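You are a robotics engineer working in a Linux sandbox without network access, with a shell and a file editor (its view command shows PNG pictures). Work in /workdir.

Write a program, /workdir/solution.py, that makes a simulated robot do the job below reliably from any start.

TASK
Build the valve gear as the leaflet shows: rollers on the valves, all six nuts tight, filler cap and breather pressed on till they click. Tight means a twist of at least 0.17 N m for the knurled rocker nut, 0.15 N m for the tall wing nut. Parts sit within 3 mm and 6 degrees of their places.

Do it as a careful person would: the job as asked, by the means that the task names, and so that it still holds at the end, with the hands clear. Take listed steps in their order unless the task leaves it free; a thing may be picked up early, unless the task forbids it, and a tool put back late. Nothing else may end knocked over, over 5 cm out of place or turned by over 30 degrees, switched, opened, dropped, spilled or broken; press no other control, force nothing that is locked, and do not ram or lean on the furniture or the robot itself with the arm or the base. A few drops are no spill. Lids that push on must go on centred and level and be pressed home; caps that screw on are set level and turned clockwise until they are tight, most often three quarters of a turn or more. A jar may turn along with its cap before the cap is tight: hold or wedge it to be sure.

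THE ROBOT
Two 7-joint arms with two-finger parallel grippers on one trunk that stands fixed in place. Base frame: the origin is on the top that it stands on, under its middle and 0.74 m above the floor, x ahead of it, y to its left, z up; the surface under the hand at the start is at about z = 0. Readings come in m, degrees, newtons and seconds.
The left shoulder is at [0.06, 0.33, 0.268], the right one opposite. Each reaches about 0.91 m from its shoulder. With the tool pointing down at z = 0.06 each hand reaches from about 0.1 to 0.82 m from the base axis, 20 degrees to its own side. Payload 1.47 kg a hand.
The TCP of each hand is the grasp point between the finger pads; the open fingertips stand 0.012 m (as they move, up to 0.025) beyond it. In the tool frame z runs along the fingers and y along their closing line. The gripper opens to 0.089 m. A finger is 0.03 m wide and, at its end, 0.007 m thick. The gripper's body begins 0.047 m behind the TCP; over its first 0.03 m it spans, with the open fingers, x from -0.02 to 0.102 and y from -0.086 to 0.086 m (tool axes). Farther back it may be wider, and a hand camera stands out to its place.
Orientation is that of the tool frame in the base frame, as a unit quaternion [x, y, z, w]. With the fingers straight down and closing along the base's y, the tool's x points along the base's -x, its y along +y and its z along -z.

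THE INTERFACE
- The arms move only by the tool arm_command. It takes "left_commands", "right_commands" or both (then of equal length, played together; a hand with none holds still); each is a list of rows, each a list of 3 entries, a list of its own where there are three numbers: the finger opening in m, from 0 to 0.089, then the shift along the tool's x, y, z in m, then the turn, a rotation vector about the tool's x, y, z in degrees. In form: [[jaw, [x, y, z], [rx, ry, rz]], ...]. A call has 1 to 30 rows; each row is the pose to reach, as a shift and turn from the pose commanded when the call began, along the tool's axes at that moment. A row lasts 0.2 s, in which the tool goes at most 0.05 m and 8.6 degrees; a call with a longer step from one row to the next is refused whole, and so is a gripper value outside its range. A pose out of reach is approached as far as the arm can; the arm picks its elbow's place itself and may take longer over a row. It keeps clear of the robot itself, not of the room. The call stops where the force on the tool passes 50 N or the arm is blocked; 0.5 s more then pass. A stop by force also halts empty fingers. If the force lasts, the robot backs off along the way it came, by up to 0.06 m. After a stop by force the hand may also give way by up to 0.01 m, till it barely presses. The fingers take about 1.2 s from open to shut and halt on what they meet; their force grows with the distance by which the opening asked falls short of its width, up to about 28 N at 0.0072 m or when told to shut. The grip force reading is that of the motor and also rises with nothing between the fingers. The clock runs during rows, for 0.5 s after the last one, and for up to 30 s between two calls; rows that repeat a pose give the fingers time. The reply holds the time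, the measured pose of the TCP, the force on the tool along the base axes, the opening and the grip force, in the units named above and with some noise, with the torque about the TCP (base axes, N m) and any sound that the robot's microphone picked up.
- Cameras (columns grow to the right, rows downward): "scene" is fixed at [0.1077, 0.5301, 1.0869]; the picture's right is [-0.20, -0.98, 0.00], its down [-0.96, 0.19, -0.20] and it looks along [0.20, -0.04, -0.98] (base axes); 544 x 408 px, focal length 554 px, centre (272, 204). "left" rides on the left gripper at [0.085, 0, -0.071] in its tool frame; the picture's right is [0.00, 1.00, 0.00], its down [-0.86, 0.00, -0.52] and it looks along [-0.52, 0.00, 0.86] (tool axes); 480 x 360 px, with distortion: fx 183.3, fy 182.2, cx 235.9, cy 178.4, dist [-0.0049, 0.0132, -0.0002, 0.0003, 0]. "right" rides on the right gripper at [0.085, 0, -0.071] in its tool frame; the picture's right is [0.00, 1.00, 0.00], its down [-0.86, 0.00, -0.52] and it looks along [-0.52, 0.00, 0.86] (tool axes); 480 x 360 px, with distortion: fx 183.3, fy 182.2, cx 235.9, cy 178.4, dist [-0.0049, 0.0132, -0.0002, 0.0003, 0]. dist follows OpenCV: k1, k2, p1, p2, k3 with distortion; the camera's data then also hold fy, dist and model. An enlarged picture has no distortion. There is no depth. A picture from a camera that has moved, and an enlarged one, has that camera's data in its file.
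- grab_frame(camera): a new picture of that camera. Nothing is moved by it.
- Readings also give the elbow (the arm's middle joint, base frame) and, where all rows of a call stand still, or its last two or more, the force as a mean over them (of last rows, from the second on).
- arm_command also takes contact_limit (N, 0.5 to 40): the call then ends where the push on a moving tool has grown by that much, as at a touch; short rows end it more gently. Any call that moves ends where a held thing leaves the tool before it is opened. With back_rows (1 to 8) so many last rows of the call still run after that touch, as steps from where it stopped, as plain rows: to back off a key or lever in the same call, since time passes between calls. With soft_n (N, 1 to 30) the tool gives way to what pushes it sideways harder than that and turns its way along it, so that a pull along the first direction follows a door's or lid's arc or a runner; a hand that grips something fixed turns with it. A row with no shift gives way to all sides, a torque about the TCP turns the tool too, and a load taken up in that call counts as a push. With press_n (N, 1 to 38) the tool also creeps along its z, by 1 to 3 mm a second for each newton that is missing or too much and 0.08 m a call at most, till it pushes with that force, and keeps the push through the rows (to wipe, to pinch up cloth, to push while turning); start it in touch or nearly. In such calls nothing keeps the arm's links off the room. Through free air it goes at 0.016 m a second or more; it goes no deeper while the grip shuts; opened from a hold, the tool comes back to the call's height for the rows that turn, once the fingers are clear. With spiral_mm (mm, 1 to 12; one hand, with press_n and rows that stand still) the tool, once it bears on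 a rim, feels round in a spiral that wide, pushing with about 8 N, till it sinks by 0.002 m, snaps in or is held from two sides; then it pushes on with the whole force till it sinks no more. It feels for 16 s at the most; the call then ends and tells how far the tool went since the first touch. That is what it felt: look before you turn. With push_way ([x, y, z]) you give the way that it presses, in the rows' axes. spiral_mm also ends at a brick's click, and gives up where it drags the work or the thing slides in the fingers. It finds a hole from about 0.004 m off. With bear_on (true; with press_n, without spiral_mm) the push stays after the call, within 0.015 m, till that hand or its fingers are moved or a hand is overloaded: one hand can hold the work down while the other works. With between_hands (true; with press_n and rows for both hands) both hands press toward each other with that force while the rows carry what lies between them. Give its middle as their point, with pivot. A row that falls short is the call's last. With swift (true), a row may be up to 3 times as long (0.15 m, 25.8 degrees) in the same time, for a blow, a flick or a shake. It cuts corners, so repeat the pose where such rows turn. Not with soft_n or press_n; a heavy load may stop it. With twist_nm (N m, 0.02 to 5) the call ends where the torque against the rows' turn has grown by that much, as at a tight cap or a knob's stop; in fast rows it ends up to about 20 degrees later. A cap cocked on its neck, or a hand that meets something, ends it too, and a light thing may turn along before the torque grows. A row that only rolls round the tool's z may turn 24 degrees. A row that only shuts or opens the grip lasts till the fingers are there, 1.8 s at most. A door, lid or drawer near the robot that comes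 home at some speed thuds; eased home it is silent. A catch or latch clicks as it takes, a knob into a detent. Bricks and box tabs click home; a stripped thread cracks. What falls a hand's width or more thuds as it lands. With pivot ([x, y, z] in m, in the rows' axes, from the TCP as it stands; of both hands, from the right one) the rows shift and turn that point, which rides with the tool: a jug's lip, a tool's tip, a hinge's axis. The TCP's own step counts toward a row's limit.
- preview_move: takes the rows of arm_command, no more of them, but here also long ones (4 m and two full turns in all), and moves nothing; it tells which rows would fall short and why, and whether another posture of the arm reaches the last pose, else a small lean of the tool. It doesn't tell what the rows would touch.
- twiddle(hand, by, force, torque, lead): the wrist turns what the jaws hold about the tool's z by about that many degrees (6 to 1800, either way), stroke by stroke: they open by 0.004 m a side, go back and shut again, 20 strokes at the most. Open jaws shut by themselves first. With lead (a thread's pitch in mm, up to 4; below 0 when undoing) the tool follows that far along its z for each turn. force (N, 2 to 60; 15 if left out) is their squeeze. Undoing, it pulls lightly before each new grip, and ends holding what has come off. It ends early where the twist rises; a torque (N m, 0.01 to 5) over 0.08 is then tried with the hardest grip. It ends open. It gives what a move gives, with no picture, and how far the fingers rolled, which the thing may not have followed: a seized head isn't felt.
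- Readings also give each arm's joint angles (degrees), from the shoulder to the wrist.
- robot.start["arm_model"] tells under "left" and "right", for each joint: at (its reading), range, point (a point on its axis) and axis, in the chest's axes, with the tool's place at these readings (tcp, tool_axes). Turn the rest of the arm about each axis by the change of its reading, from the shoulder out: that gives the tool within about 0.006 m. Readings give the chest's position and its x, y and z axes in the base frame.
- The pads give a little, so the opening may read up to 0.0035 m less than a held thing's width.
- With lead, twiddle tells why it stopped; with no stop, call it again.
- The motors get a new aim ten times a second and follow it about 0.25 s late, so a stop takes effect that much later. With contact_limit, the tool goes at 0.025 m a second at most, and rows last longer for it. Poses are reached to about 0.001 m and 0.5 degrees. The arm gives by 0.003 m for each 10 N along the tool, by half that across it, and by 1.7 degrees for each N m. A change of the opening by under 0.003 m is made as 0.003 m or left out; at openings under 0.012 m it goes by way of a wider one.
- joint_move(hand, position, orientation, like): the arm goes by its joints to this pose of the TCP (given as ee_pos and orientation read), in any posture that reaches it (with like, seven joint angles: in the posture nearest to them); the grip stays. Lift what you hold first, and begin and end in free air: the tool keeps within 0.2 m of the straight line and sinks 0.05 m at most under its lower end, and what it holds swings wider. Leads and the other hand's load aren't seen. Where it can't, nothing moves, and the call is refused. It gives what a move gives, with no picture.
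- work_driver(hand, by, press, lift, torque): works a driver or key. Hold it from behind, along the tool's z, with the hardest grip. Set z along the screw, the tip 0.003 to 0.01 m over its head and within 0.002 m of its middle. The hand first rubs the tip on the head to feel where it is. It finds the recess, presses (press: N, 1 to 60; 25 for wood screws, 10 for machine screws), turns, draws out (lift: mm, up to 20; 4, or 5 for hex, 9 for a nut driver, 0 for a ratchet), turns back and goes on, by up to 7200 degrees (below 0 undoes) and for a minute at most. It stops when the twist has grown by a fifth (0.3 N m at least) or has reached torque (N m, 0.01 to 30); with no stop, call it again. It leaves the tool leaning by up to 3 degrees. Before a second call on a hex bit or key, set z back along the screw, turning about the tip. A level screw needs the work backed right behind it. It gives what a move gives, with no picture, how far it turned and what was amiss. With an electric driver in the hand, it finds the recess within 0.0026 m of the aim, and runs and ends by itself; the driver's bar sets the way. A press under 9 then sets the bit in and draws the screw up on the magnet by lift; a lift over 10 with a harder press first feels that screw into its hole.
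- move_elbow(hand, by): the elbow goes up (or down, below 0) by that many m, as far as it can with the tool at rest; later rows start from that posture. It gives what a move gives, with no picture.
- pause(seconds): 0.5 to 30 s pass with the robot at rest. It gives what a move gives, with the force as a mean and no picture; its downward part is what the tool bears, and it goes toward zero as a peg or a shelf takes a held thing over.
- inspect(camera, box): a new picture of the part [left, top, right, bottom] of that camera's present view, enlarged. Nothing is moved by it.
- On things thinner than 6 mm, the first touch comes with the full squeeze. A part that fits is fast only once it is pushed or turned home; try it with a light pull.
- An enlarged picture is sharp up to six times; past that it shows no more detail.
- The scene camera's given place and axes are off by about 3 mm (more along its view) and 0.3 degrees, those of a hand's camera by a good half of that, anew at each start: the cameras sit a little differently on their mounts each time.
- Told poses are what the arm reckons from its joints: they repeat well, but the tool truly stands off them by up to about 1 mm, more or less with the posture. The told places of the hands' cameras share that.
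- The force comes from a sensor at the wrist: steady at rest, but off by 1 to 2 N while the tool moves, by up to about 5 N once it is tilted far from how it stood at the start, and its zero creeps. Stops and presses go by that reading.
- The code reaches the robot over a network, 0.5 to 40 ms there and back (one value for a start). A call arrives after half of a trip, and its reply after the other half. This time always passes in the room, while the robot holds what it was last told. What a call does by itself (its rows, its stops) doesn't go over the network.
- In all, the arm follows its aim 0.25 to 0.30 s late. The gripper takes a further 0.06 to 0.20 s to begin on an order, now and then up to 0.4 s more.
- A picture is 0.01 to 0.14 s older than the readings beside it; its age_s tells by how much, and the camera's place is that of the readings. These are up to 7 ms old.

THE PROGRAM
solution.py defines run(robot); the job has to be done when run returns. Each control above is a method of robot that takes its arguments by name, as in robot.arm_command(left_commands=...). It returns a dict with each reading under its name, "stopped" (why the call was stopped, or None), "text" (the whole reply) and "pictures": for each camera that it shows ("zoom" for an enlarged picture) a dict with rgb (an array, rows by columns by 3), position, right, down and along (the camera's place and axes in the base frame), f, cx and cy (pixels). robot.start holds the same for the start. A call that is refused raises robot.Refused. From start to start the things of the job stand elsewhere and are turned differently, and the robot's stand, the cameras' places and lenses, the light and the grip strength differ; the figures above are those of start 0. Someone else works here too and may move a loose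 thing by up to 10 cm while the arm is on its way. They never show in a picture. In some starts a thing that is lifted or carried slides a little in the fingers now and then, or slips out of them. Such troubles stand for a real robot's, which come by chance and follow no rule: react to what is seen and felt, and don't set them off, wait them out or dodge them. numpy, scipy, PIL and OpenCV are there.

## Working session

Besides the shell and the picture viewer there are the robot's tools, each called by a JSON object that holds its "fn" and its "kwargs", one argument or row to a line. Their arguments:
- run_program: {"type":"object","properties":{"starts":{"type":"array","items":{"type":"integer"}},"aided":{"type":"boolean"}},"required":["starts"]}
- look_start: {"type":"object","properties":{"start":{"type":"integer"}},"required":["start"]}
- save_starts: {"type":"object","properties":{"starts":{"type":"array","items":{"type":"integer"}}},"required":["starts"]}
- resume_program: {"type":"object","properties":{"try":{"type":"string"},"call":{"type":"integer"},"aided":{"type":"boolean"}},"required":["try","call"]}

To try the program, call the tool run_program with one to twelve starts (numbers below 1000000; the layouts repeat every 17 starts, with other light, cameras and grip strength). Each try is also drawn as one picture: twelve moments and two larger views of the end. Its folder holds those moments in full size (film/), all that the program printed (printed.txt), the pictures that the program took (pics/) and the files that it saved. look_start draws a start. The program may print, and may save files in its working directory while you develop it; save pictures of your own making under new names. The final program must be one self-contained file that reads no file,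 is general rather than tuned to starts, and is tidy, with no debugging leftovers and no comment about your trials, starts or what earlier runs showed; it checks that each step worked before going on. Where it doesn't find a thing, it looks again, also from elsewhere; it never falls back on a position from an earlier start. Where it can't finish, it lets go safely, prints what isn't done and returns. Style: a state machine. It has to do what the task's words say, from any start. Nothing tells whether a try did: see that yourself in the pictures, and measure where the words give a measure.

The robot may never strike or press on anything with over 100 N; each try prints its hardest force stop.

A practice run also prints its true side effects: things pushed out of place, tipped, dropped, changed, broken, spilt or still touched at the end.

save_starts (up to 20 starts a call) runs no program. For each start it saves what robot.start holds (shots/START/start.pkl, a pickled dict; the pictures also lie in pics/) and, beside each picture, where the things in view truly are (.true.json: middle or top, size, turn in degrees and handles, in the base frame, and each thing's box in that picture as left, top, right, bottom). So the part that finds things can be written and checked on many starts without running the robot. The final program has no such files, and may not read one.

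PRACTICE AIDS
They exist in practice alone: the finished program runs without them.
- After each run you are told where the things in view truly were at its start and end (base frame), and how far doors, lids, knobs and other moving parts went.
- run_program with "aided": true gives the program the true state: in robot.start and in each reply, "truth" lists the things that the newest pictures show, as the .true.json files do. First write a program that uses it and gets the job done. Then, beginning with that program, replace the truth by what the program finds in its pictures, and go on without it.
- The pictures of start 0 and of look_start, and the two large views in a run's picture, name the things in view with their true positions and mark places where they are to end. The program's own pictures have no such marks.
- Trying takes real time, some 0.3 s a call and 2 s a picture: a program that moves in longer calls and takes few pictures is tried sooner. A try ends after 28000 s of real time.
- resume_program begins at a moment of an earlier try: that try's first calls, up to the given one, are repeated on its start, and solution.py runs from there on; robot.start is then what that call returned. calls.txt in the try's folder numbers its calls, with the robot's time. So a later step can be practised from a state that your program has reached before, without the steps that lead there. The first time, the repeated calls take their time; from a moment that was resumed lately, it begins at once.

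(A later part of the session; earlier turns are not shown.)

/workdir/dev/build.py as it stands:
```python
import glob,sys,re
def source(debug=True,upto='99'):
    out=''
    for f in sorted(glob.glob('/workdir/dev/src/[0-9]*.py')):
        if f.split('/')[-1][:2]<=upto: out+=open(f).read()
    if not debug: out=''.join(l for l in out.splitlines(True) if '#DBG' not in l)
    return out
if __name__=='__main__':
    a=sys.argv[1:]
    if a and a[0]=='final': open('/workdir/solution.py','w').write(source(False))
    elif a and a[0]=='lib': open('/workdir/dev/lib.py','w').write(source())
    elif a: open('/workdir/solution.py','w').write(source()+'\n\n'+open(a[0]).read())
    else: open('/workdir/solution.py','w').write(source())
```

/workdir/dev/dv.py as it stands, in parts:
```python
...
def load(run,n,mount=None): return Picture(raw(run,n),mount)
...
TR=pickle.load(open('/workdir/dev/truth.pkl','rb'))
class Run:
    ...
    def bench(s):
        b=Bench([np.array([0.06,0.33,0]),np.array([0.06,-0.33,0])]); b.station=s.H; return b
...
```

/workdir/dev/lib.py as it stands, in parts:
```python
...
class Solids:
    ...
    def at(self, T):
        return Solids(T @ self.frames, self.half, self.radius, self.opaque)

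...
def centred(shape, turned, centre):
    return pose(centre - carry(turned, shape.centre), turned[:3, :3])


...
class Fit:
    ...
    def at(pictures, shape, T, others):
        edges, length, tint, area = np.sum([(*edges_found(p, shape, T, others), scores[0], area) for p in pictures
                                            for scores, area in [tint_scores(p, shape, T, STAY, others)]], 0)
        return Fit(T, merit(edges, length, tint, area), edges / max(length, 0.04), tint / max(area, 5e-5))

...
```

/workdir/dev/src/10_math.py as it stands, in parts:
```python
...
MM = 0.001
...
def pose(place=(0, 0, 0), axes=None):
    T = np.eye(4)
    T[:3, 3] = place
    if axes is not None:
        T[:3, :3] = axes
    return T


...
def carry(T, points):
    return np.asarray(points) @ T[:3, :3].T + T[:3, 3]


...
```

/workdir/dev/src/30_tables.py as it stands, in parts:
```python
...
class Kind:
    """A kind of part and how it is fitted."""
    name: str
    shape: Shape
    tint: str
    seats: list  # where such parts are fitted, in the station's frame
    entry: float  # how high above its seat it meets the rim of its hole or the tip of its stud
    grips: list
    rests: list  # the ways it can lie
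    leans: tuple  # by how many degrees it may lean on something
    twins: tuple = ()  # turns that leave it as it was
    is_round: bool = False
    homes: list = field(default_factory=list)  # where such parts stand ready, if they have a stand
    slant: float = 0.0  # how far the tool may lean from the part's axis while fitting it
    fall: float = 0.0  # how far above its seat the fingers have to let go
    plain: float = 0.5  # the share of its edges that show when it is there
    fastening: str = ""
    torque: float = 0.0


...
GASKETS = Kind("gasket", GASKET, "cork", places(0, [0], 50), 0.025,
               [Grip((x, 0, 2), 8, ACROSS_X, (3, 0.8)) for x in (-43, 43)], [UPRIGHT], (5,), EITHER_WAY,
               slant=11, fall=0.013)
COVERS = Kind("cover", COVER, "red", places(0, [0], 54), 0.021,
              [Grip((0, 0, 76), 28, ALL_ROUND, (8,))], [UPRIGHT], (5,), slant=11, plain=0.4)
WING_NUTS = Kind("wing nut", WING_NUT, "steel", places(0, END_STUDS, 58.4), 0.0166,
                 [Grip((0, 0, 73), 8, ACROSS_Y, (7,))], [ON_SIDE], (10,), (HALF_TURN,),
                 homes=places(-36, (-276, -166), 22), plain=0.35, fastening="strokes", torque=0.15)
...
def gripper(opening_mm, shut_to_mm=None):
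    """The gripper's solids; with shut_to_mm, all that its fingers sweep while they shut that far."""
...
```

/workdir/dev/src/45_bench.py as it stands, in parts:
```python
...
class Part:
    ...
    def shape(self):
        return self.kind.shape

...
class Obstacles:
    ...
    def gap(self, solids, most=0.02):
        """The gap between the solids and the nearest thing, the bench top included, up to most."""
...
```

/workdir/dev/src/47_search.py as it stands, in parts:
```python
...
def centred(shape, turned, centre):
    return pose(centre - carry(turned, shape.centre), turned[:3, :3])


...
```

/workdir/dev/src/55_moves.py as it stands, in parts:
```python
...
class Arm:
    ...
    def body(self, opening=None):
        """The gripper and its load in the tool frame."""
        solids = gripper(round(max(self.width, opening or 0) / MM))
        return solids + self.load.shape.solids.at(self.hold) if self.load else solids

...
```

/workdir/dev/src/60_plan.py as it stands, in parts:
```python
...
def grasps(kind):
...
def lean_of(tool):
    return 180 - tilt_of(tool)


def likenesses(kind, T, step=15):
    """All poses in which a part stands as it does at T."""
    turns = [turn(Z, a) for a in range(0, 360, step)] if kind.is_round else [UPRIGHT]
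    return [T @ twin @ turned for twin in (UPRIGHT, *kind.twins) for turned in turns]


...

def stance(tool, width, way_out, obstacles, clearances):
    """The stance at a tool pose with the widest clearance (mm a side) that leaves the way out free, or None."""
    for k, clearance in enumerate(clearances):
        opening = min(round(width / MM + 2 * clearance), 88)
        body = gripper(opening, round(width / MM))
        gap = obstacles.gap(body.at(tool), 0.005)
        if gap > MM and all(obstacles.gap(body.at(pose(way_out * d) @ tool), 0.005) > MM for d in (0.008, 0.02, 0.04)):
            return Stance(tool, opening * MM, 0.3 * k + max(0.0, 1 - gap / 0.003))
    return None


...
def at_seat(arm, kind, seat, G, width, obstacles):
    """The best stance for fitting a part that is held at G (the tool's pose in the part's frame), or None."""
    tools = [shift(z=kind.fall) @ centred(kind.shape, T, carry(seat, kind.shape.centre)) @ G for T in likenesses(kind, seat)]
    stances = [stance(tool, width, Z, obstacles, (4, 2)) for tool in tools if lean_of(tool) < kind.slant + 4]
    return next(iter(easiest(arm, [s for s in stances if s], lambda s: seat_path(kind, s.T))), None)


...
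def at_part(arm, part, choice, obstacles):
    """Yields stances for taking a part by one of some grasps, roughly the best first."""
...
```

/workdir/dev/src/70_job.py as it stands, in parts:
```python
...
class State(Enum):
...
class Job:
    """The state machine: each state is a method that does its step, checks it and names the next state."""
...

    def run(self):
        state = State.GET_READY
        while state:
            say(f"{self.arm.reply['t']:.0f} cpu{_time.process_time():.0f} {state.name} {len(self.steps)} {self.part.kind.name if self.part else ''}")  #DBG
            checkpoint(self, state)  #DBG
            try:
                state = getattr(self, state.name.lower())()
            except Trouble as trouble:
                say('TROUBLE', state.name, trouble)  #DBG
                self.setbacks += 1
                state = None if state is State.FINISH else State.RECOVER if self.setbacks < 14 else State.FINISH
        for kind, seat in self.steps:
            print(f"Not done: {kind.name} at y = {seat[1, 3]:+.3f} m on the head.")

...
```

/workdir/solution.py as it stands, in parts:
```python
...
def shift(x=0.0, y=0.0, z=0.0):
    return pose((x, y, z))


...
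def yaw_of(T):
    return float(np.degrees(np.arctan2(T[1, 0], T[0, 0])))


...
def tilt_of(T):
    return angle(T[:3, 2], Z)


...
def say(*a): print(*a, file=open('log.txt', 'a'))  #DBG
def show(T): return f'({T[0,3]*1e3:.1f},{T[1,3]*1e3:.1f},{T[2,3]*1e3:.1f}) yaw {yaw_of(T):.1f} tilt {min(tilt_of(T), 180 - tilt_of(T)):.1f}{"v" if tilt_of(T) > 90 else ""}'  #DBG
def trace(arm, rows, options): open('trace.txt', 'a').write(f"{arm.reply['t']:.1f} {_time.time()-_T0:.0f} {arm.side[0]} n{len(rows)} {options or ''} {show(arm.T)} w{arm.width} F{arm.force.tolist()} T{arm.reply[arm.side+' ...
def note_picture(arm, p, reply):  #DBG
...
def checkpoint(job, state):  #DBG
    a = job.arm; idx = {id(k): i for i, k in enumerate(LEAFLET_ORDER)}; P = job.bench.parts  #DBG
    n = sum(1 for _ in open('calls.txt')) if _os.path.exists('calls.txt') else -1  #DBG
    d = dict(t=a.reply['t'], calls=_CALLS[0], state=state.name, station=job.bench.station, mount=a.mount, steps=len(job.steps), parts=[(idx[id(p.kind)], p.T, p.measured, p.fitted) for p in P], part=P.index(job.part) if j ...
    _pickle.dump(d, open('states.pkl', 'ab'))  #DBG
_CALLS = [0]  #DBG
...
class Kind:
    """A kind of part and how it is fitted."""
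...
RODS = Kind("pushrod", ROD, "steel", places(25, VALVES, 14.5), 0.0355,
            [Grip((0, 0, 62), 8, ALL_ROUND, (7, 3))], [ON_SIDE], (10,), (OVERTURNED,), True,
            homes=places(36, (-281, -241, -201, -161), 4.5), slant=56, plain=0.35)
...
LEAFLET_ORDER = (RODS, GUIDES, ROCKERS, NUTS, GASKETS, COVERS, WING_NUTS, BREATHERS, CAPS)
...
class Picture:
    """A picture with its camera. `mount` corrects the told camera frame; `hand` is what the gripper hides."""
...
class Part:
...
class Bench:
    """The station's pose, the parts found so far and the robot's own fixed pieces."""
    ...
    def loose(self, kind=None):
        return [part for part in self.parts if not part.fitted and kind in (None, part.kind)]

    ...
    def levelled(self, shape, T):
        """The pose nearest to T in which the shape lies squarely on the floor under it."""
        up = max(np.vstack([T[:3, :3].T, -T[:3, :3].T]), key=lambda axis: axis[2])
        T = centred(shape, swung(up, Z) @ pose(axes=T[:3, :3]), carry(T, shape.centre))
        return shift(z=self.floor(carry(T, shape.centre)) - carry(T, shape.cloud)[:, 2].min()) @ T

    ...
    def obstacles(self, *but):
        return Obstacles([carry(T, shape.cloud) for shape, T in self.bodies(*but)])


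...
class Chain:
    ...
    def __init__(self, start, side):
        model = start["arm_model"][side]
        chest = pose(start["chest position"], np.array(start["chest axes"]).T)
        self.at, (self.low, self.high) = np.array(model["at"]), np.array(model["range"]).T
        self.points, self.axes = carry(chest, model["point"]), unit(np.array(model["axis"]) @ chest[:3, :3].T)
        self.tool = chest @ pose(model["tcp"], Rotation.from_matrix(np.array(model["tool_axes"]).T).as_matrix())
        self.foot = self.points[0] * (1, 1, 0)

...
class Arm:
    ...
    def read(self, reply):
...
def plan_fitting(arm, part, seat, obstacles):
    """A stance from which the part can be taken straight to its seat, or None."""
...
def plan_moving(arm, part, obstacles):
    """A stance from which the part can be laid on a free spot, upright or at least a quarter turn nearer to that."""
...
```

```bash
cd /workdir && ls runs | tail -5 && head -20 runs/013_start33/calls.txt; awk '{print $4}' runs/013_start33/calls.txt | sort | uniq -c; ls runs/013_start33 | head -20; cat dev/dv.py | head -60
```

```text
013_start25
013_start26
013_start28
013_start30
013_start33
1 6.7 s joint_move
2 7.7 s arm_command
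3 14.8 s joint_move
4 15.8 s arm_command
5 15.8 s grab_frame
6 18.8 s arm_command
7 18.8 s inspect
8 24.9 s joint_move
9 25.8 s arm_command
10 25.9 s inspect
11 28.6 s arm_command
12 28.6 s inspect
13 35.5 s joint_move
14 36.5 s arm_command
15 36.5 s inspect
16 39.7 s arm_command
17 39.7 s inspect
18 45.9 s joint_move
19 46.8 s arm_command
20 46.9 s inspect
     44 arm_command
      1 grab_frame
     38 inspect
     14 joint_move
cal.pkl
calls.txt
film
film.png
fits.pkl
log.txt
pics
pictures.txt
printed.txt
rivals.pkl
solution.py
spots.pkl
things.pkl
trace.txt
import sys,json,glob,pickle,time
sys.path.insert(0,'/workdir/dev')
import build
exec(compile(build.source(),'/workdir/dev/lib.py','exec'))
open('/workdir/dev/lib.py','w').write(build.source())
from PIL import Image
np.set_printoptions(precision=4,suppress=True,linewidth=170)
def rundir(run): return glob.glob(f'/workdir/runs/{run:03d}_*')[0]
def raw(run,n):
    f=glob.glob(f'{rundir(run)}/pics/{n:03d}_*.png')[0]
    d=json.load(open(f[:-4]+'.json')); d['rgb']=np.array(Image.open(f).convert('RGB')); return d
def load(run,n,mount=None): return Picture(raw(run,n),mount)
def overlay(p,items,k=2,gain=1,crop=None,others=None):
    im=p.rgb if gain==1 else (255*(p.rgb/255.)**(1/gain)).astype(np.uint8)
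    im=cv2.resize(im,None,fx=k,fy=k,interpolation=cv2.INTER_CUBIC); allp=[]
    for j,(s,T) in enumerate(items):
        _,px,n=p.outline(s,T,others); allp.append(px)
        for u in (px+0.5)*k-0.5: cv2.circle(im,tuple(np.round(u*16).astype(int).tolist()),14,[(0,255,255),(255,0,255),(0,255,0)][j%3],-1,cv2.LINE_AA,4)
    if crop is not None and len(np.vstack(allp)):
        a=np.vstack(allp); lo=np.maximum(0,(a.min(0)-crop)*k).astype(int); hi=((a.max(0)+crop)*k).astype(int); im=im[lo[1]:hi[1],lo[0]:hi[0]]
    return im
def save(ims,cols=1,out='/workdir/v/a.png',cell=None,labels=None):
    if cell: ims=[cv2.resize(i,None,fx=min(cell[0]/i.shape[1],cell[1]/i.shape[0]),fy=min(cell[0]/i.shape[1],cell[1]/i.shape[0]),interpolation=cv2.INTER_AREA) for i in ims]
    h=max(i.shape[0] for i in ims); w=max(i.shape[1] for i in ims); cols=min(cols,len(ims))
    M=np.zeros((h*((len(ims)+cols-1)//cols),w*cols,3),np.uint8)
    for k,i in enumerate(ims):
        M[(k//cols)*h:(k//cols)*h+i.shape[0],(k%cols)*w:(k%cols)*w+i.shape[1]]=i
        if labels: cv2.putText(M,str(labels[k]),((k%cols)*w+3,(k//cols)*h+13),cv2.FONT_HERSHEY_SIMPLEX,0.42,(0,255,255),1,cv2.LINE_AA)
    Image.fromarray(M).save(out)
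def say(*a): print(*a)
TR=pickle.load(open('/workdir/dev/truth.pkl','rb'))
class Run:
    def __init__(s,name):
        s.d=f'/workdir/runs/{name}'; s.start=int(name.split('start')[-1]); s.meta={}
        for l in open(s.d+'/pictures.txt'): m=eval(l); s.meta[m['n']]=m
        s.log=open(s.d+'/log.txt').read().split('\n'); s.mount=None; s.H=shift(*TR[s.start%17]['H'],0)
        if os.path.exists(s.d+'/cal.pkl'): s.H,s.mount=pickle.load(open(s.d+'/cal.pkl','rb'))
    def pic(s,n):
        f=glob.glob(f'{s.d}/pics/{n:03d}_*.png')[0]; d=json.load(open(f[:-4]+'.json')); d['rgb']=np.array(Image.open(f).convert('RGB')); m=s.meta[n]
        p=Picture(d,np.array(m['mount']) if s.mount is None else s.mount,gripper(round(m['width']/MM)).at(np.array(m['tool']))); p.name=n; p.tool=np.array(m['tool']); p.truth=m.get('truth'); p.width=m['width']; return p
    def heads(s): return [s.pic(int(l.split()[1])) for l in s.log if l.startswith('head ')]
    def survey(s): return [s.pic(int(l.split()[1])) for l in s.log if l[:1].isdigit()]
    def closes(s,name=''):
        for l in s.log:
            if l.startswith('close') and name in l:
                c=np.array(eval('['+l.split('[')[1])); ns=eval('['+l.split('[')[2]); nm=l[6:l.index('[')-1]
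                th=[x for x in s.things() if x['name']==nm and span(x['centre'],c)<0.003]
                yield nm,c,(th[0] if th else None),[s.pic(n) for n in ns]
    def things(s): return pickle.load(open(s.d+'/things.pkl','rb'))
    def bench(s):
        b=Bench([np.array([0.06,0.33,0]),np.array([0.06,-0.33,0])]); b.station=s.H; return b
import os
D13=[f'013_start{s}' for s in (18,19,20,21,22,23,24,25,26,28,30,33)]
```

```bash
cd /workdir && cat > dev/src/15_dbg.py <<'EOF'
import time as _time, os as _os, pickle as _pickle  #DBG
_T0 = _time.time()  #DBG
def say(*a): print(*a, file=open('log.txt', 'a'))  #DBG
def show(T): return f'({T[0,3]*1e3:.1f},{T[1,3]*1e3:.1f},{T[2,3]*1e3:.1f}) yaw {yaw_of(T):.1f} tilt {min(tilt_of(T), 180 - tilt_of(T)):.1f}{"v" if tilt_of(T) > 90 else ""}'  #DBG
def trace(arm, rows, options): open('trace.txt', 'a').write(f"{arm.reply['t']:.1f} {_time.time()-_T0:.0f} {arm.side[0]} n{len(rows)} {options or ''} {show(arm.T)} w{arm.width} F{arm.force.tolist()} T{arm.reply[arm.side+'_torque']} q{np.round(arm.q).astype(int).tolist()} " + ' | '.join(l[:300] for l in arm.reply['text'].split('\n') if not l.startswith(('left', 'right', 'chest', 't:'))) + '\n')  #DBG
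def note_picture(arm, p, reply):  #DBG
    p.name = int(max((f.split('_')[0] for f in _os.listdir('pics')), key=int))  #DBG
    p.truth = reply.get('truth')  #DBG
    open('pictures.txt', 'a').write(repr(dict(n=p.name, t=arm.reply['t'], tool=arm.T.round(5).tolist(), width=arm.width, mount=arm.mount.round(5).tolist(), truth=p.truth)) + '\n')  #DBG
class _Pack(_pickle.Pickler):  #DBG
    def persistent_id(s, o):  #DBG
        if isinstance(o, Kind): return ('kind', LEAFLET_ORDER.index(o))  #DBG
        if isinstance(o, State): return ('state', o.name)  #DBG
        if isinstance(o, Picture): return ('eye', o.T.tolist())  #DBG
        if o is s.robot: return ('robot', 0)  #DBG
        if o is s.shape: return ('shape', 0)  #DBG
    def reducer_override(s, o):  #DBG
        if isinstance(o, type) and o.__name__ in globals() and globals()[o.__name__] is o and o.__module__ == Kind.__module__: return eval, (o.__name__,)  #DBG
        return NotImplemented  #DBG
class _Unpack(_pickle.Unpickler):  #DBG
    def persistent_load(s, i):  #DBG
        if i[0] == 'eye': p = Picture.__new__(Picture); p.T = np.array(i[1]); return p  #DBG
        return LEAFLET_ORDER[i[1]] if i[0] == 'kind' else State[i[1]] if i[0] == 'state' else s.robot if i[0] == 'robot' else Bench(s.feet).robot  #DBG
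    def find_class(s, m, n): return (lambda name: globals()[name]) if n == 'eval' else super().find_class(m, n)  #DBG
def checkpoint(job, state):  #DBG
    import io, zlib; f = io.BytesIO(); p = _Pack(f); p.robot, p.shape = job.arm.robot, job.bench.robot  #DBG
    keep = [(a, a.reply, a.lens) for a in (job.arm, job.idle_arm)]  #DBG
    for a, r, l in keep: a.reply, a.lens = {k: v for k, v in r.items() if k not in ('pictures', 'arm_model', 'truth')}, dict(l, rgb=np.zeros((360, 480, 0), np.uint8))  #DBG
    p.dump((job, state))  #DBG
    for a, r, l in keep: a.reply, a.lens = r, l  #DBG
    _pickle.dump(dict(t=job.arm.reply['t'], state=state.name, steps=len(job.steps), feet=job.bench.feet, blob=zlib.compress(f.getvalue())), open('states.pkl', 'ab'))  #DBG
def restore(d, robot=None):  #DBG
    import io, zlib; u = _Unpack(io.BytesIO(zlib.decompress(d['blob']))); u.robot, u.feet = robot, d['feet']  #DBG
    return u.load()  #DBG
EOF
cat > dev/resume.py <<'EOF'
"""resume.py RUN TIME [STATE] [extra.py]: builds solution.py to go on from the checkpoint at that time"""
import sys,pickle,base64,os
sys.path.insert(0,'/workdir/dev'); import build
def states(run):
    f=open(f'/workdir/runs/{run}/states.pkl','rb'); out=[]
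    try:
        while True: out.append(pickle.load(f))
    except EOFError: return out
if __name__=='__main__':
    run,t=sys.argv[1],float(sys.argv[2]); rest=sys.argv[3:]
    extra=''.join(open(a).read() for a in rest if a.endswith('.py')); names=[a for a in rest if not a.endswith('.py')]
    d=min((d for d in states(run) if not names or d['state']==names[0]),key=lambda d:abs(d['t']-t))
    calls=[l.split() for l in open(f'/workdir/runs/{run}/calls.txt') if l[0].isdigit()]
    n=[c for c in calls if float(c[1])<=d['t']+0.051][-1]
    code=f'''

def run(robot):
    import base64
    job, state = restore(_pickle.loads(base64.b64decode({base64.b64encode(pickle.dumps(d))!r})), robot)
    job.arm.read(robot.start)
    if 'prepare' in globals(): state = prepare(job, state)
    job.run(state)
'''
    open('/workdir/solution.py','w').write(build.source()+code+'\n\n'+extra)
    print(d['t'],d['state'],d['steps'],'-> call',n)
EOF
python3 - <<'EOF'
import re
p='/workdir/dev/src/70_job.py'; s=open(p).read()
s=s.replace("""    def run(self):
        state = State.GET_READY
        while state:""","""    def run(self, state=State.GET_READY):
        while state:""")
open(p,'w').write(s)
EOF
python3 dev/build.py && cat > dev/t.py <<'EOF'
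from dv import *
import os; os.chdir('/tmp')
class R: pass
r=R(); r.start=pickle.load(open('/workdir/shots/4/start.pkl','rb'))
r.preview_move=lambda **k: {'text':'ok'}
job=Job(r)
job.bench.station=shift(*TR[4]['H'],0)
b=job.bench
b.parts=[Part(kind, b.station @ home) for kind in LEAFLET_ORDER for home in kind.homes]
checkpoint(job,State.SEARCH)
import resume
f=open('/tmp/states.pkl','rb'); d=pickle.load(f); print(len(d['blob'])); j,s=restore(d,r); print(j.bench.parts[0].kind is RODS,s); os.remove('/tmp/states.pkl')
for kind in LEAFLET_ORDER:
    t=time.time()
    if kind.homes: part=b.loose(kind)[0]
    else:
        part=Part(kind,b.levelled(kind.shape,b.station@shift(-0.15,0.0,0.01))); b.parts.append(part)
    seat=b.station@kind.seats[0]
    st=plan_fitting(job.arm,part,seat,b.obstacles(part))
    print(kind.name,st and (show(st.T),st.opening,round(st.cost,2),st.grasp.pitch),round(time.time()-t,1))
    t=time.time()
    if not kind.homes:
        st=plan_moving(job.arm,part,b.obstacles(part))
        print('   move',st and (show(st.T),st.opening,round(st.cost,2),st.grasp.pitch),round(time.time()-t,1))
    part.T=seat; part.fitted=True
    for s in kind.seats[1:]:
        if kind.homes: p=b.loose(kind)[0]; p.T=b.station@s; p.fitted=True
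        else: b.parts.append(Part(kind,b.station@s,fitted=True))
EOF
./py dev/t.py
```

```text
3149
True State.SEARCH
pushrod None 1.1
pushrod guide None 0.2
   move ('(90.0,445.2,28.9) yaw 90.0 tilt 10.0v', 0.028, np.float64(4.05), -10) 0.5
rocker None 0.6
   move ('(93.9,441.0,31.9) yaw 180.0 tilt 10.0v', 0.033, np.float64(2.72), 10) 0.8
knurled nut None 1.0
   move ('(93.3,442.9,30.9) yaw 30.0 tilt 10.0v', 0.034, np.float64(1.79), -10) 0.4
gasket None 0.2
   move ('(133.0,441.0,26.3) yaw 90.0 tilt 0.0v', 0.02, np.float64(2.93), 0) 0.5
cover None 0.5
   move ('(95.8,441.0,92.0) yaw 0.0 tilt 20.0v', 0.04, np.float64(1.93), -20) 0.4
wing nut None 0.0
breather None 1.0
   move ('(92.9,441.8,39.9) yaw -165.0 tilt 10.0v', 0.036000000000000004, np.float64(1.92), 10) 0.5
filler cap None 1.0
   move ('(93.8,442.0,30.6) yaw -165.0 tilt 10.0v', 0.049, np.float64(2.3), 10) 0.7
```

```bash
cd /workdir && cat > dev/t.py <<'EOF'
from dv import *
import os; os.chdir('/tmp')
class R: pass
r=R(); r.start=pickle.load(open('/workdir/shots/4/start.pkl','rb'))
r.preview_move=lambda **k: {'text':'ok'}
job=Job(r)
job.bench.station=shift(*TR[4]['H'],0); print(TR[4]['H'])
b=job.bench; arm=job.arm
b.parts=[Part(kind, b.station @ home) for kind in LEAFLET_ORDER for home in kind.homes]
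for kind in (RODS,WING_NUTS):
    part=b.loose(kind)[0]; ob=b.obstacles(part); seat=b.station@kind.seats[0]
    choice = [g for g in grasps(part.kind) if (abs(g.pitch) <= part.kind.slant if part.kind.slant else g.is_square)]
    print(len(choice))
    for f in itertools.islice(at_part(arm,part,choice,ob),3):
        print(show(f.T),f.cost,f.opening)
        tools = [shift(z=kind.fall) @ centred(kind.shape, T, carry(seat, kind.shape.centre)) @ f.grasp.G for T in likenesses(kind, seat)]
        print([ (round(lean_of(t)), round(ob.gap(gripper(16,8).at(t))*1e3,1)) for t in tools][:24:2])
    g=choice[0]; print(show(part.T@g.G), ob.gap(gripper(16,8).at(part.T@g.G)))
EOF
./py dev/t.py
```

```text
[0.24  0.441]
1584
(276.0,160.0,84.6) yaw 120.0 tilt 0.0v 0.24004832651376287 0.02
[(0, np.float64(-6.3)), (0, np.float64(-6.3)), (0, np.float64(-7.9)), (0, np.float64(-6.3)), (0, np.float64(-6.3)), (0, np.float64(-7.9)), (0, np.float64(-6.3)), (0, np.float64(-6.3)), (0, np.float64(-7.9)), (0, np.float64(-6.3)), (0, np.float64(-6.3)), (0, np.float64(-7.9))]
(276.0,160.0,84.6) yaw 135.0 tilt 0.0v 0.25219834055899953 0.02
[(0, np.float64(-6.8)), (0, np.float64(-7.3)), (0, np.float64(-7.3)), (0, np.float64(-6.8)), (0, np.float64(-7.3)), (0, np.float64(-7.3)), (0, np.float64(-6.8)), (0, np.float64(-7.3)), (0, np.float64(-7.3)), (0, np.float64(-6.8)), (0, np.float64(-7.3)), (0, np.float64(-7.3))]
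(276.0,160.0,84.6) yaw 105.0 tilt 0.0v 0.25706482146091225 0.02
[(0, np.float64(-7.3)), (0, np.float64(-6.8)), (0, np.float64(-7.3)), (0, np.float64(-7.3)), (0, np.float64(-6.8)), (0, np.float64(-7.3)), (0, np.float64(-7.3)), (0, np.float64(-6.8)), (0, np.float64(-7.3)), (0, np.float64(-7.3)), (0, np.float64(-6.8)), (0, np.float64(-7.3))]
(290.8,160.0,76.9) yaw 0.0 tilt 55.0v 0.014648015471679017
2
(204.0,165.0,113.1) yaw 0.0 tilt 0.0v 0.9280671786189443 0.02
[(0, np.float64(-4.3))]
(204.0,165.0,113.1) yaw 180.0 tilt 0.0v 0.9538905525575297 0.02
[(0, np.float64(-4.3))]
(204.0,165.0,113.1) yaw 0.0 tilt 0.0v 0.02
```

```bash
cd /workdir && sed -i 's/return pose(centre - carry(turned, shape.centre), turned\[:3, :3\])/return pose(centre - turned[:3, :3] @ shape.centre, turned[:3, :3])/' dev/src/47_search.py && cat > dev/t.py <<'EOF'
from dv import *
import os; os.chdir('/tmp')
class R: pass
r=R(); r.start=pickle.load(open('/workdir/shots/4/start.pkl','rb'))
r.preview_move=lambda **k: {'text':'ok'}
job=Job(r)
job.bench.station=shift(*TR[4]['H'],0)
b=job.bench
b.parts=[Part(kind, b.station @ home) for kind in LEAFLET_ORDER for home in kind.homes]
for kind in LEAFLET_ORDER:
  for seat in kind.seats:
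    t=time.time()
    if kind.homes: part=b.loose(kind)[0]
    else:
        part=Part(kind,b.levelled(kind.shape,b.station@shift(-0.15,0.0,0.01))); b.parts.append(part)
        if kind in (GASKETS,COVERS): part.T=b.station@shift(0.16,0.186,0.0115)
    seat=b.station@seat
    st=plan_fitting(job.arm,part,seat,b.obstacles(part))
    print(kind.name,st and (show(st.T),round(st.opening,3),round(st.cost,2),st.grasp.pitch),round(time.time()-t,1),end=' ')
    if st:
        s=at_seat(job.arm,kind,seat,st.grasp.G,st.grasp.width,b.obstacles(part)); print('->',show(s.T),round(s.opening,3),round(s.cost,2))
    else: print()
    part.T=seat; part.fitted=True
EOF
./py dev/t.py
```

```text
pushrod ('(276.0,160.0,84.6) yaw 120.0 tilt 0.0v', 0.02, np.float64(0.24), 0) 0.6 -> (265.0,381.0,94.6) yaw -0.0 tilt 0.0v 0.016 1.03
pushrod ('(276.0,200.0,84.6) yaw 135.0 tilt 0.0v', 0.02, np.float64(0.37), 0) 0.2 -> (265.0,421.0,94.6) yaw 180.0 tilt 0.0v 0.016 1.01
pushrod ('(278.2,237.8,84.3) yaw 135.0 tilt 10.0v', 0.02, np.float64(0.52), 10) 0.2 -> (268.1,461.0,94.3) yaw 180.0 tilt 10.0v 0.016 0.52
pushrod ('(278.7,278.4,84.3) yaw 150.0 tilt 10.0v', 0.02, np.float64(0.54), 10) 0.2 -> (268.1,501.0,94.3) yaw -180.0 tilt 10.0v 0.016 0.51
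pushrod guide None 0.2 
pushrod guide None 0.2 
rocker ('(93.9,441.0,31.9) yaw 180.0 tilt 10.0v', 0.033, np.float64(2.72), 10) 0.5 -> (243.9,381.0,109.7) yaw 180.0 tilt 10.0v 0.029 0.41
rocker ('(93.9,441.0,31.9) yaw 180.0 tilt 10.0v', 0.033, np.float64(2.72), 10) 0.5 -> (243.9,421.0,109.7) yaw 180.0 tilt 10.0v 0.029 0.62
rocker ('(93.9,441.0,31.9) yaw 180.0 tilt 10.0v', 0.033, np.float64(2.72), 10) 0.5 -> (243.9,461.0,109.7) yaw 180.0 tilt 10.0v 0.029 0.52
rocker ('(93.9,441.0,31.9) yaw 180.0 tilt 10.0v', 0.033, np.float64(2.72), 10) 0.5 -> (243.9,501.0,109.7) yaw 180.0 tilt 10.0v 0.029 0.48
knurled nut ('(90.0,441.0,31.3) yaw 15.0 tilt 0.0v', 0.034, np.float64(3.16), 0) 0.5 -> (240.0,381.0,125.3) yaw -75.0 tilt 0.0v 0.03 0.85
knurled nut ('(90.0,441.0,31.3) yaw 15.0 tilt 0.0v', 0.034, np.float64(3.16), 0) 0.4 -> (240.0,421.0,125.3) yaw -45.0 tilt 0.0v 0.03 0.85
knurled nut ('(90.0,441.0,31.3) yaw 15.0 tilt 0.0v', 0.034, np.float64(3.16), 0) 0.4 -> (240.0,461.0,125.3) yaw 135.0 tilt 0.0v 0.03 0.48
knurled nut ('(90.0,441.0,31.3) yaw 15.0 tilt 0.0v', 0.034, np.float64(3.16), 0) 0.4 -> (240.0,501.0,125.3) yaw -135.0 tilt 0.0v 0.03 0.27
gasket None 0.3 
cover ('(400.0,627.0,104.6) yaw -165.0 tilt 0.0v', 0.04, np.float64(0.1), 0) 0.3 -> (240.0,441.0,147.1) yaw -165.0 tilt 0.0v 0.036 0.35
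wing nut ('(204.0,165.0,113.1) yaw 0.0 tilt 0.0v', 0.02, np.float64(0.93), 0) 0.1 -> (240.0,345.0,149.5) yaw 0.0 tilt 0.0v 0.016 2.0
wing nut ('(204.0,275.0,113.1) yaw 0.0 tilt 0.0v', 0.02, np.float64(1.67), 0) 0.1 -> (240.0,537.0,149.5) yaw 180.0 tilt 0.0v 0.016 0.16
breather ('(90.0,441.0,40.2) yaw -45.0 tilt 0.0v', 0.036, np.float64(3.03), 0) 0.4 -> (240.0,389.0,158.2) yaw 165.0 tilt 0.0v 0.032 0.5
filler cap ('(90.0,441.0,27.9) yaw -45.0 tilt 0.0v', 0.049, np.float64(3.21), 0) 0.4 -> (240.0,441.0,153.9) yaw -165.0 tilt 0.0v 0.045 0.29
```

```bash
cd /workdir && sed -i 's/shift(-0.15,0.0,0.01)/shift(-0.13,-0.25,0.01)/; s/if kind in (GASKETS,COVERS): part.T=.*/if kind is GASKETS: part.T=b.station@shift(0.16,-0.05,0.0)\n        if kind is COVERS: part.T=b.station@shift(0.16,0.186,0.0115)/' dev/t.py && ./py dev/t.py | cut -c1-150 | sed -n '5,6p;15,16p'; python3 - <<'EOF'
import pickle
TR=pickle.load(open('/workdir/dev/truth.pkl','rb'))
print(TR[0])
EOF
```

```text
pushrod guide ('(110.0,191.0,23.4) yaw 180.0 tilt 0.0v', 0.07, np.float64(1.43), 0) 0.2 -> (265.0,401.0,73.4) yaw -0.0 tilt 0.0v 0.066 1.66
pushrod guide ('(110.0,191.0,23.4) yaw 180.0 tilt 0.0v', 0.07, np.float64(1.43), 0) 0.2 -> (265.0,481.0,73.4) yaw 180.0 tilt 0.0v 0.066 0.7
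gasket None 0.2 
cover ('(400.0,627.0,104.6) yaw -165.0 tilt 0.0v', 0.04, np.float64(0.1), 0) 0.3 -> (240.0,441.0,147.1) yaw -165.0 tilt 0.0v 0.036 0.35
{'H': array([0.29 , 0.492]), 'things': [{'name': 'pushrod', 'centre': [0.326, 0.331, 0.039], 'size': [0.008, 0.008, 0.07], 'yaw': -90.0, 'tilt': 0, 'foot_top_z': [0.004, 0.074], 'box': [60, 223, 80, 241]}, {'name': 'rocker arm', 'centre': [0.148, 0.518, 0.01], 'size': [0.021, 0.061, 0.02], 'yaw': 73.0, 'tilt': 0, 'foot_top_z': [0.0, 0.02], 'box': [129, 145, 143, 173]}, {'name': 'pushrod', 'centre': [0.326, 0.291, 0.039], 'size': [0.008, 0.008, 0.07], 'yaw': -90.0, 'tilt': 0, 'foot_top_z': [0.004, 0.074], 'box': [41, 223, 64, 243]}, {'name': 'rocker arm', 'centre': [0.169, 0.434, 0.01], 'size': [0.021, 0.061, 0.02], 'yaw': 106.0, 'tilt': 0, 'foot_top_z': [0.0, 0.02], 'box': [85, 154, 111, 181]}, {'name': 'pushrod', 'centre': [0.326, 0.251, 0.039], 'size': [0.008, 0.008, 0.07], 'yaw': -90.0, 'tilt': 0, 'foot_top_z': [0.004, 0.074], 'box': [23, 223, 48, 243]}, {'name': 'rocker arm', 'centre': [0.347, 0.757, 0.018], 'size': [0.021, 0.061, 0.02], 'yaw': -178.0, 'tilt': 0, 'foot_top_z': [0.008, 0.028], 'box': [234, 223, 258, 234]}, {'name': 'pushrod', 'centre': [0.326, 0.211, 0.039], 'size': [0.008, 0.008, 0.07], 'yaw': -90.0, 'tilt': 0, 'foot_top_z': [0.004, 0.074], 'box': [4, 226, 27, 243]}, {'name': 'rocker arm', 'centre': [0.16, 0.661, 0.01], 'size': [0.021, 0.061, 0.02], 'yaw': -102.0, 'tilt': 0, 'foot_top_z': [0.0, 0.02], 'box': [198, 151, 210, 178]}, {'name': 'pushrod guide', 'centre': [0.419, 0.496, 0.005], 'size': [0.058, 0.016, 0.01], 'yaw': -39.0, 'tilt': 0, 'foot_top_z': [0.0, 0.01]}, {'name': 'pushrod guide', 'centre': [0.485, 0.508, 0.005], 'size': [0.058, 0.016, 0.01], 'yaw': -98.0, 'tilt': 0, 'foot_top_z': [0.0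, 0.01], 'box': [162, 255, 174, 261]}, {'name': 'cork gasket', 'centre': [0.45, 0.678, 0.014], 'size': [0.212, 0.094, 0.004], 'yaw': -90.0, 'tilt': 0, 'foot_top_z': [0.012, 0.016], 'box': [180, 242, 255, 263]}, {'name': 'clear rocker cover', 'centre': [0.449, 0.33, 0.043], 'size': [0.212, 0.094, 0.086], 'yaw': 81.0, 'tilt': 0, 'foot_top_z': [0.0, 0.086], 'box': [48, 234, 123, 281]}, {'name': 'knurled rocker nut', 'centre': [0.165, 0.588, 0.008], 'size': [0.023, 0.023, 0.015], 'yaw': -62.0, 'tilt': 0, 'foot_top_z': [0.0, 0.015], 'box': [164, 161, 176, 172]}, {'name': 'knurled rocker nut', 'centre': [0.124, 0.716, 0.008], 'size': [0.023, 0.023, 0.015], 'yaw': -72.0, 'tilt': 0, 'foot_top_z': [0.0, 0.015], 'box': [223, 142, 234, 154]}, {'name': 'knurled rocker nut', 'centre': [0.276, 0.734, 0.012], 'size': [0.023, 0.023, 0.015], 'yaw': -64.0, 'tilt': 0, 'foot_top_z': [0.004, 0.019], 'box': [233, 203, 242, 212]}, {'name': 'knurled rocker nut', 'centre': [0.273, 0.68, 0.012], 'size': [0.023, 0.023, 0.015], 'yaw': 73.0, 'tilt': 0, 'foot_top_z': [0.004, 0.019], 'box': [211, 201, 220, 211]}]}
```

```bash
cd /workdir && cat > dev/t.py <<'EOF'
from dv import *
import os; os.chdir('/tmp')
class R: pass
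r=R(); r.start=pickle.load(open('/workdir/shots/4/start.pkl','rb'))
r.preview_move=lambda **k: {'text':'ok'}
job=Job(r); arm=job.arm
job.bench.station=shift(*TR[4]['H'],0)
b=job.bench
b.parts=[Part(kind, b.station @ s,fitted=True) for kind in LEAFLET_ORDER[:4] for s in kind.seats]
part=Part(GASKETS,b.station@shift(0.16,0.186,0.0115)); b.parts.append(part); kind=GASKETS
ob=b.obstacles(part); seat=b.station@kind.seats[0]
choice = [g for g in grasps(part.kind) if (abs(g.pitch) <= part.kind.slant if part.kind.slant else g.is_square)]
print(len(choice))
for f in itertools.islice(at_part(arm,part,choice,ob),3):
    print(show(f.T),f.cost,f.opening)
    for fall in (0.005,0.01,0.013,0.016,0.02):
        tools = [shift(z=fall) @ centred(kind.shape, T, carry(seat, kind.shape.centre)) @ f.grasp.G for T in likenesses(kind, seat)]
        print(fall,[ (round(lean_of(t)), round(ob.gap(gripper(16,8).at(t))*1e3,1), round(ob.gap(gripper(12,8).at(t))*1e3,1)) for t in tools if lean_of(t)<20])
t=tools[0] if tools[0][0,3]>seat[0,3] else tools[1]
t=shift(z=-0.007)@t
for k in range(len(gripper(12,8))): print(k, round(ob.gap(gripper(12,8)[[k]].at(t))*1e3,1),end='; ')
EOF
./py dev/t.py
```

```text
72
(443.0,627.0,35.6) yaw 90.0 tilt 0.0v 0.28122926678042093 0.02
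0.005 [(0, np.float64(-3.1), np.float64(-2.1)), (0, np.float64(-2.6), np.float64(-2.4))]
0.01 [(0, np.float64(-1.8), np.float64(-1.0)), (0, np.float64(-2.6), np.float64(-2.4))]
0.013 [(0, np.float64(-1.8), np.float64(-0.4)), (0, np.float64(-2.6), np.float64(-2.4))]
0.016 [(0, np.float64(-1.8), np.float64(-0.4)), (0, np.float64(-2.6), np.float64(-2.4))]
0.02 [(0, np.float64(-1.8), np.float64(-0.4)), (0, np.float64(-2.6), np.float64(-2.4))]
(357.0,627.0,35.6) yaw 90.0 tilt 0.0v 0.2934149001863905 0.02
0.005 [(0, np.float64(-2.6), np.float64(-2.4)), (0, np.float64(-3.1), np.float64(-2.1))]
0.01 [(0, np.float64(-2.6), np.float64(-2.4)), (0, np.float64(-1.8), np.float64(-1.0))]
0.013 [(0, np.float64(-2.6), np.float64(-2.4)), (0, np.float64(-1.8), np.float64(-0.4))]
0.016 [(0, np.float64(-2.6), np.float64(-2.4)), (0, np.float64(-1.8), np.float64(-0.4))]
0.02 [(0, np.float64(-2.6), np.float64(-2.4)), (0, np.float64(-1.8), np.float64(-0.4))]
(443.0,623.2,35.3) yaw 90.0 tilt 10.0v 0.5795427128873037 0.02
0.005 [(10, np.float64(-7.4), np.float64(-6.9)), (10, np.float64(-7.4), np.float64(-6.9))]
0.01 [(10, np.float64(-4.4), np.float64(-3.8)), (10, np.float64(-4.4), np.float64(-3.8))]
0.013 [(10, np.float64(-2.8), np.float64(-1.7)), (10, np.float64(-4.4), np.float64(-3.2))]
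0.016 [(10, np.float64(-2.5), np.float64(-0.5)), (10, np.float64(-4.4), np.float64(-2.7))]
0.02 [(10, np.float64(-2.5), np.float64(-0.5)), (10, np.float64(-3.8), np.float64(-2.4))]
0 19.6; 1 20.0; 2 20.0; 3 20.0; 4 20.0; 5 -0.5; 6 -0.7; 7 -1.7; 8 1.7; 9 9.5; 10 20.0; 11 20.0; 12 20.0; 
```

```bash
cd /workdir && python3 - <<'EOF'
p='/workdir/dev/src/60_plan.py'; s=open(p).read()
s=s.replace("def stance(tool, width, way_out, obstacles, clearances):","def stance(tool, width, way_out, obstacles, clearances, leeway=MM):")
s=s.replace("if gap > MM and all(obstacles.gap(body.at(pose(way_out * d) @ tool), 0.005) > MM for d in (0.008, 0.02, 0.04)):",
"if gap > leeway and all(obstacles.gap(body.at(pose(way_out * d) @ tool), 0.005) > leeway\n                                for d in (0.008, 0.02, 0.04)):")
s=s.replace("stance(tool, width, Z, obstacles, (4, 2)) for tool in tools if","stance(tool, width, Z, obstacles, (4, 2), kind.leeway) for tool in tools if")
open(p,'w').write(s)
p='/workdir/dev/src/30_tables.py'; s=open(p).read()
s=s.replace("    plain: float = 0.5","    leeway: float = MM  # the gap that the open fingers keep from other things at the seat\n    plain: float = 0.5")
s=s.replace("slant=11, fall=0.013)","slant=5, fall=0.013, leeway=-MM)")
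open(p,'w').write(s)
EOF
python3 dev/build.py
```

```text
(no output)
```

{"fn": "run_program", "kwargs": {
  "starts": [0,3,10]
}}

```text
start 0: the program ran to its end; ended at 359 s after 244 calls; force stops 0; side effects: none; picture: runs/014_start0/film.png
truly, at the start (base frame, m): pushrod middle [0.326, 0.331, 0.039], turned -90.0 degrees; rocker arm middle [0.148, 0.518, 0.01], turned 73.0 degrees; pushrod middle [0.326, 0.291, 0.039], turned -90.0 degrees; rocker arm middle [0.169, 0.434, 0.01], turned 106.0 degrees; pushrod middle [0.326, 0.251, 0.039], turned -90.0 degrees; rocker arm middle [0.347, 0.757, 0.018], turned -178.0 degrees; pushrod middle [0.326, 0.211, 0.039], turned -90.0 degrees; rocker arm middle [0.16, 0.661, 0.01], turned -102.0 degrees; pushrod guide middle [0.419, 0.496, 0.005], turned -39.0 degrees; pushrod guide middle [0.485, 0.508, 0.005], turned -98.0 degrees; cork gasket middle [0.45, 0.678, 0.014], turned -90.0 degrees; clear rocker cover middle [0.449, 0.33, 0.043], turned 81.0 degrees; knurled rocker nut middle [0.165, 0.588, 0.008], turned -62.0 degrees; knurled rocker nut middle [0.124, 0.716, 0.008], turned -72.0 degrees; knurled rocker nut middle [0.276, 0.734, 0.012], turned -64.0 degrees; knurled rocker nut middle [0.273, 0.68, 0.012], turned 73.0 degrees
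truly, at the end (base frame, m): pushrod middle [0.077, 0.61, 0.004], turned -97.0 degrees; rocker arm middle [0.148, 0.518, 0.01], turned 73.0 degrees; pushrod middle [0.333, 0.512, 0.054], turned -88.0 degrees; rocker arm middle [0.169, 0.434, 0.01], turned 106.0 degrees; pushrod middle [0.302, 0.482, 0.054], turned 60.0 degrees; rocker arm middle [0.347, 0.757, 0.018], turned -178.0 degrees; pushrod middle [0.304, 0.44, 0.054], turned 47.0 degrees; rocker arm middle [0.16, 0.661, 0.01], turned -102.0 degrees; pushrod guide middle [0.419, 0.496, 0.005], turned -39.0 degrees; pushrod guide middle [0.485, 0.508, 0.005], turned -98.0 degrees; cork gasket middle [0.45, 0.678, 0.014], turned -90.0 degrees; clear rocker cover middle [0.449, 0.33, 0.043], turned 81.0 degrees; knurled rocker nut middle [0.165, 0.588, 0.008], turned -62.0 degrees; knurled rocker nut middle [0.124, 0.716, 0.008], turned -72.0 degrees; knurled rocker nut middle [0.276, 0.734, 0.012], turned -64.0 degrees; knurled rocker nut middle [0.273, 0.68, 0.012], turned 73.0 degrees
Not done: pushrod at y = +0.060 m on the head.
Not done: pushrod guide at y = -0.040 m on the head.
Not done: pushrod guide at y = +0.040 m on the head.
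Not done: rocker at y = -0.060 m on the head.
Not done: rocker at y = -0.020 m on the head.
Not done: rocker at y = +0.020 m on the head.
Not done: rocker at y = +0.060 m on the head.
Not done: knurled nut at y = -0.060 m on the head.
Not done: knurled nut at y = -0.020 m on the head.
Not done: knurled nut at y = +0.020 m on the head.
Not done: knurled nut at y = +0.060 m on the head.
Not done: gasket at y = +0.000 m on the head.
Not done: cover at y = +0.000 m on the head.
Not done: wing nut at y = -0.096 m on the head.
Not done: wing nut at y = +0.096 m on the head.
Not done: breather at y = -0.052 m on the head.
Not done: filler cap at y = +0.000 m on the head.

start 3: the program ran to its end; ended at 400 s after 262 calls; force stops 0; side effects: none; picture: runs/014_start3/film.png
truly, at the start (base frame, m): pushrod middle [0.326, 0.33, 0.039], turned -90.0 degrees; rocker arm middle [0.281, 0.738, 0.017], turned -81.0 degrees; pushrod middle [0.326, 0.29, 0.039], turned -90.0 degrees; rocker arm middle [0.127, 0.668, 0.01], turned 58.0 degrees; pushrod middle [0.326, 0.25, 0.039], turned -90.0 degrees; rocker arm middle [0.343, 0.618, 0.013], turned -108.0 degrees; pushrod middle [0.326, 0.21, 0.039], turned -90.0 degrees; rocker arm middle [0.156, 0.764, 0.01], turned 42.0 degrees; pushrod guide middle [0.38, 0.499, 0.005], turned -157.0 degrees; pushrod guide middle [0.473, 0.514, 0.005], turned -66.0 degrees; cork gasket middle [0.45, 0.677, 0.014], turned -90.0 degrees; clear rocker cover middle [0.431, 0.335, 0.043], turned -82.0 degrees; knurled rocker nut middle [0.368, 0.549, 0.008], turned -126.0 degrees; knurled rocker nut middle [0.075, 0.567, 0.008], turned -60.0 degrees; knurled rocker nut middle [0.173, 0.511, 0.008], turned -45.0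 degrees; knurled rocker nut middle [0.402, 0.815, 0.008], turned -80.0 degrees
truly, at the end (base frame, m): pushrod middle [0.176, 0.595, 0.004], turned -71.0 degrees; rocker arm middle [0.281, 0.738, 0.017], turned -81.0 degrees; pushrod middle [0.335, 0.475, 0.054], turned -95.0 degrees; rocker arm middle [0.127, 0.668, 0.01], turned 58.0 degrees; pushrod middle [0.153, 0.204, 0.004], turned -163.0 degrees; rocker arm middle [0.343, 0.618, 0.013], turned -108.0 degrees; pushrod middle [0.315, 0.433, 0.049], turned 53.0 degrees; rocker arm middle [0.156, 0.764, 0.01], turned 42.0 degrees; pushrod guide middle [0.38, 0.499, 0.005], turned -157.0 degrees; pushrod guide middle [0.473, 0.514, 0.005], turned -66.0 degrees; cork gasket middle [0.45, 0.677, 0.014], turned -90.0 degrees; clear rocker cover middle [0.431, 0.335, 0.043], turned -82.0 degrees; knurled rocker nut middle [0.368, 0.549, 0.008], turned -126.0 degrees; knurled rocker nut middle [0.075, 0.567, 0.008], turned -60.0 degrees; knurled rocker nut middle [0.173, 0.511, 0.008], turned -45.0 degrees; knurled rocker nut middle [0.402, 0.815, 0.008], turned -80.0 degrees
Not done: pushrod at y = +0.020 m on the head.
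Not done: pushrod at y = +0.060 m on the head.
Not done: pushrod guide at y = -0.040 m on the head.
Not done: pushrod guide at y = +0.040 m on the head.
Not done: rocker at y = -0.060 m on the head.
Not done: rocker at y = -0.020 m on the head.
Not done: rocker at y = +0.020 m on the head.
Not done: rocker at y = +0.060 m on the head.
Not done: knurled nut at y = -0.060 m on the head.
Not done: knurled nut at y = -0.020 m on the head.
Not done: knurled nut at y = +0.020 m on the head.
Not done: knurled nut at y = +0.060 m on the head.
Not done: gasket at y = +0.000 m on the head.
Not done: cover at y = +0.000 m on the head.
Not done: wing nut at y = -0.096 m on the head.
Not done: wing nut at y = +0.096 m on the head.
Not done: breather at y = -0.052 m on the head.
Not done: filler cap at y = +0.000 m on the head.

start 10: the program ran to its end; ended at 475 s after 290 calls; force stops 0; side effects: none; picture: runs/014_start10/film.png
truly, at the start (base frame, m): pushrod middle [0.326, 0.331, 0.039], turned -90.0 degrees; rocker arm middle [0.369, 0.833, 0.01], turned 96.0 degrees; pushrod middle [0.326, 0.291, 0.039], turned -90.0 degrees; rocker arm middle [0.116, 0.781, 0.01], turned 77.0 degrees; pushrod middle [0.326, 0.251, 0.039], turned -90.0 degrees; rocker arm middle [0.284, 0.742, 0.016], turned -74.0 degrees; pushrod middle [0.326, 0.211, 0.039], turned -90.0 degrees; rocker arm middle [0.202, 0.581, 0.01], turned -23.0 degrees; pushrod guide middle [0.118, 0.574, 0.005], turned 54.0 degrees; pushrod guide middle [0.137, 0.465, 0.005], turned -77.0 degrees; cork gasket middle [0.45, 0.678, 0.014], turned -90.0 degrees; clear rocker cover middle [0.427, 0.385, 0.043], turned -81.0 degrees; knurled rocker nut middle [0.217, 0.682, 0.008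], turned -91.0 degrees; knurled rocker nut middle [0.253, 0.826, 0.008], turned 104.0 degrees; knurled rocker nut middle [0.085, 0.668, 0.008], turned 124.0 degrees; knurled rocker nut middle [0.288, 0.629, 0.008], turned 83.0 degrees
truly, at the end (base frame, m): rocker arm middle [0.369, 0.833, 0.01], turned 96.0 degrees; pushrod middle [0.315, 0.473, 0.049], turned -42.0 degrees; rocker arm middle [0.116, 0.781, 0.01], turned 77.0 degrees; pushrod middle [0.311, 0.422, 0.054], turned 153.0 degrees; rocker arm middle [0.284, 0.742, 0.016], turned -74.0 degrees; pushrod middle [0.481, 0.192, 0.004], turned -6.0 degrees; rocker arm middle [0.202, 0.581, 0.01], turned -23.0 degrees; pushrod guide middle [0.118, 0.574, 0.005], turned 54.0 degrees; pushrod guide middle [0.137, 0.465, 0.005], turned -77.0 degrees; cork gasket middle [0.45, 0.678, 0.014], turned -90.0 degrees; clear rocker cover middle [0.427, 0.385, 0.043], turned -81.0 degrees; knurled rocker nut middle [0.217, 0.682, 0.008], turned -91.0 degrees; knurled rocker nut middle [0.253, 0.826, 0.008], turned 104.0 degrees; knurled rocker nut middle [0.085, 0.668, 0.008], turned 124.0 degrees; knurled rocker nut middle [0.288, 0.629, 0.008], turned 83.0 degrees; tall wing nut middle [0.254, 0.326, 0.062], turned -90.0 degrees
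Not done: pushrod at y = +0.060 m on the head.
Not done: pushrod guide at y = -0.040 m on the head.
Not done: pushrod guide at y = +0.040 m on the head.
Not done: rocker at y = -0.060 m on the head.
Not done: rocker at y = -0.020 m on the head.
Not done: rocker at y = +0.020 m on the head.
Not done: rocker at y = +0.060 m on the head.
Not done: knurled nut at y = -0.060 m on the head.
Not done: knurled nut at y = -0.020 m on the head.
Not done: knurled nut at y = +0.020 m on the head.
Not done: knurled nut at y = +0.060 m on the head.
Not done: gasket at y = +0.000 m on the head.
Not done: cover at y = +0.000 m on the head.
Not done: wing nut at y = -0.096 m on the head.
Not done: wing nut at y = +0.096 m on the head.
Not done: breather at y = -0.052 m on the head.
Not done: filler cap at y = +0.000 m on the head.
```

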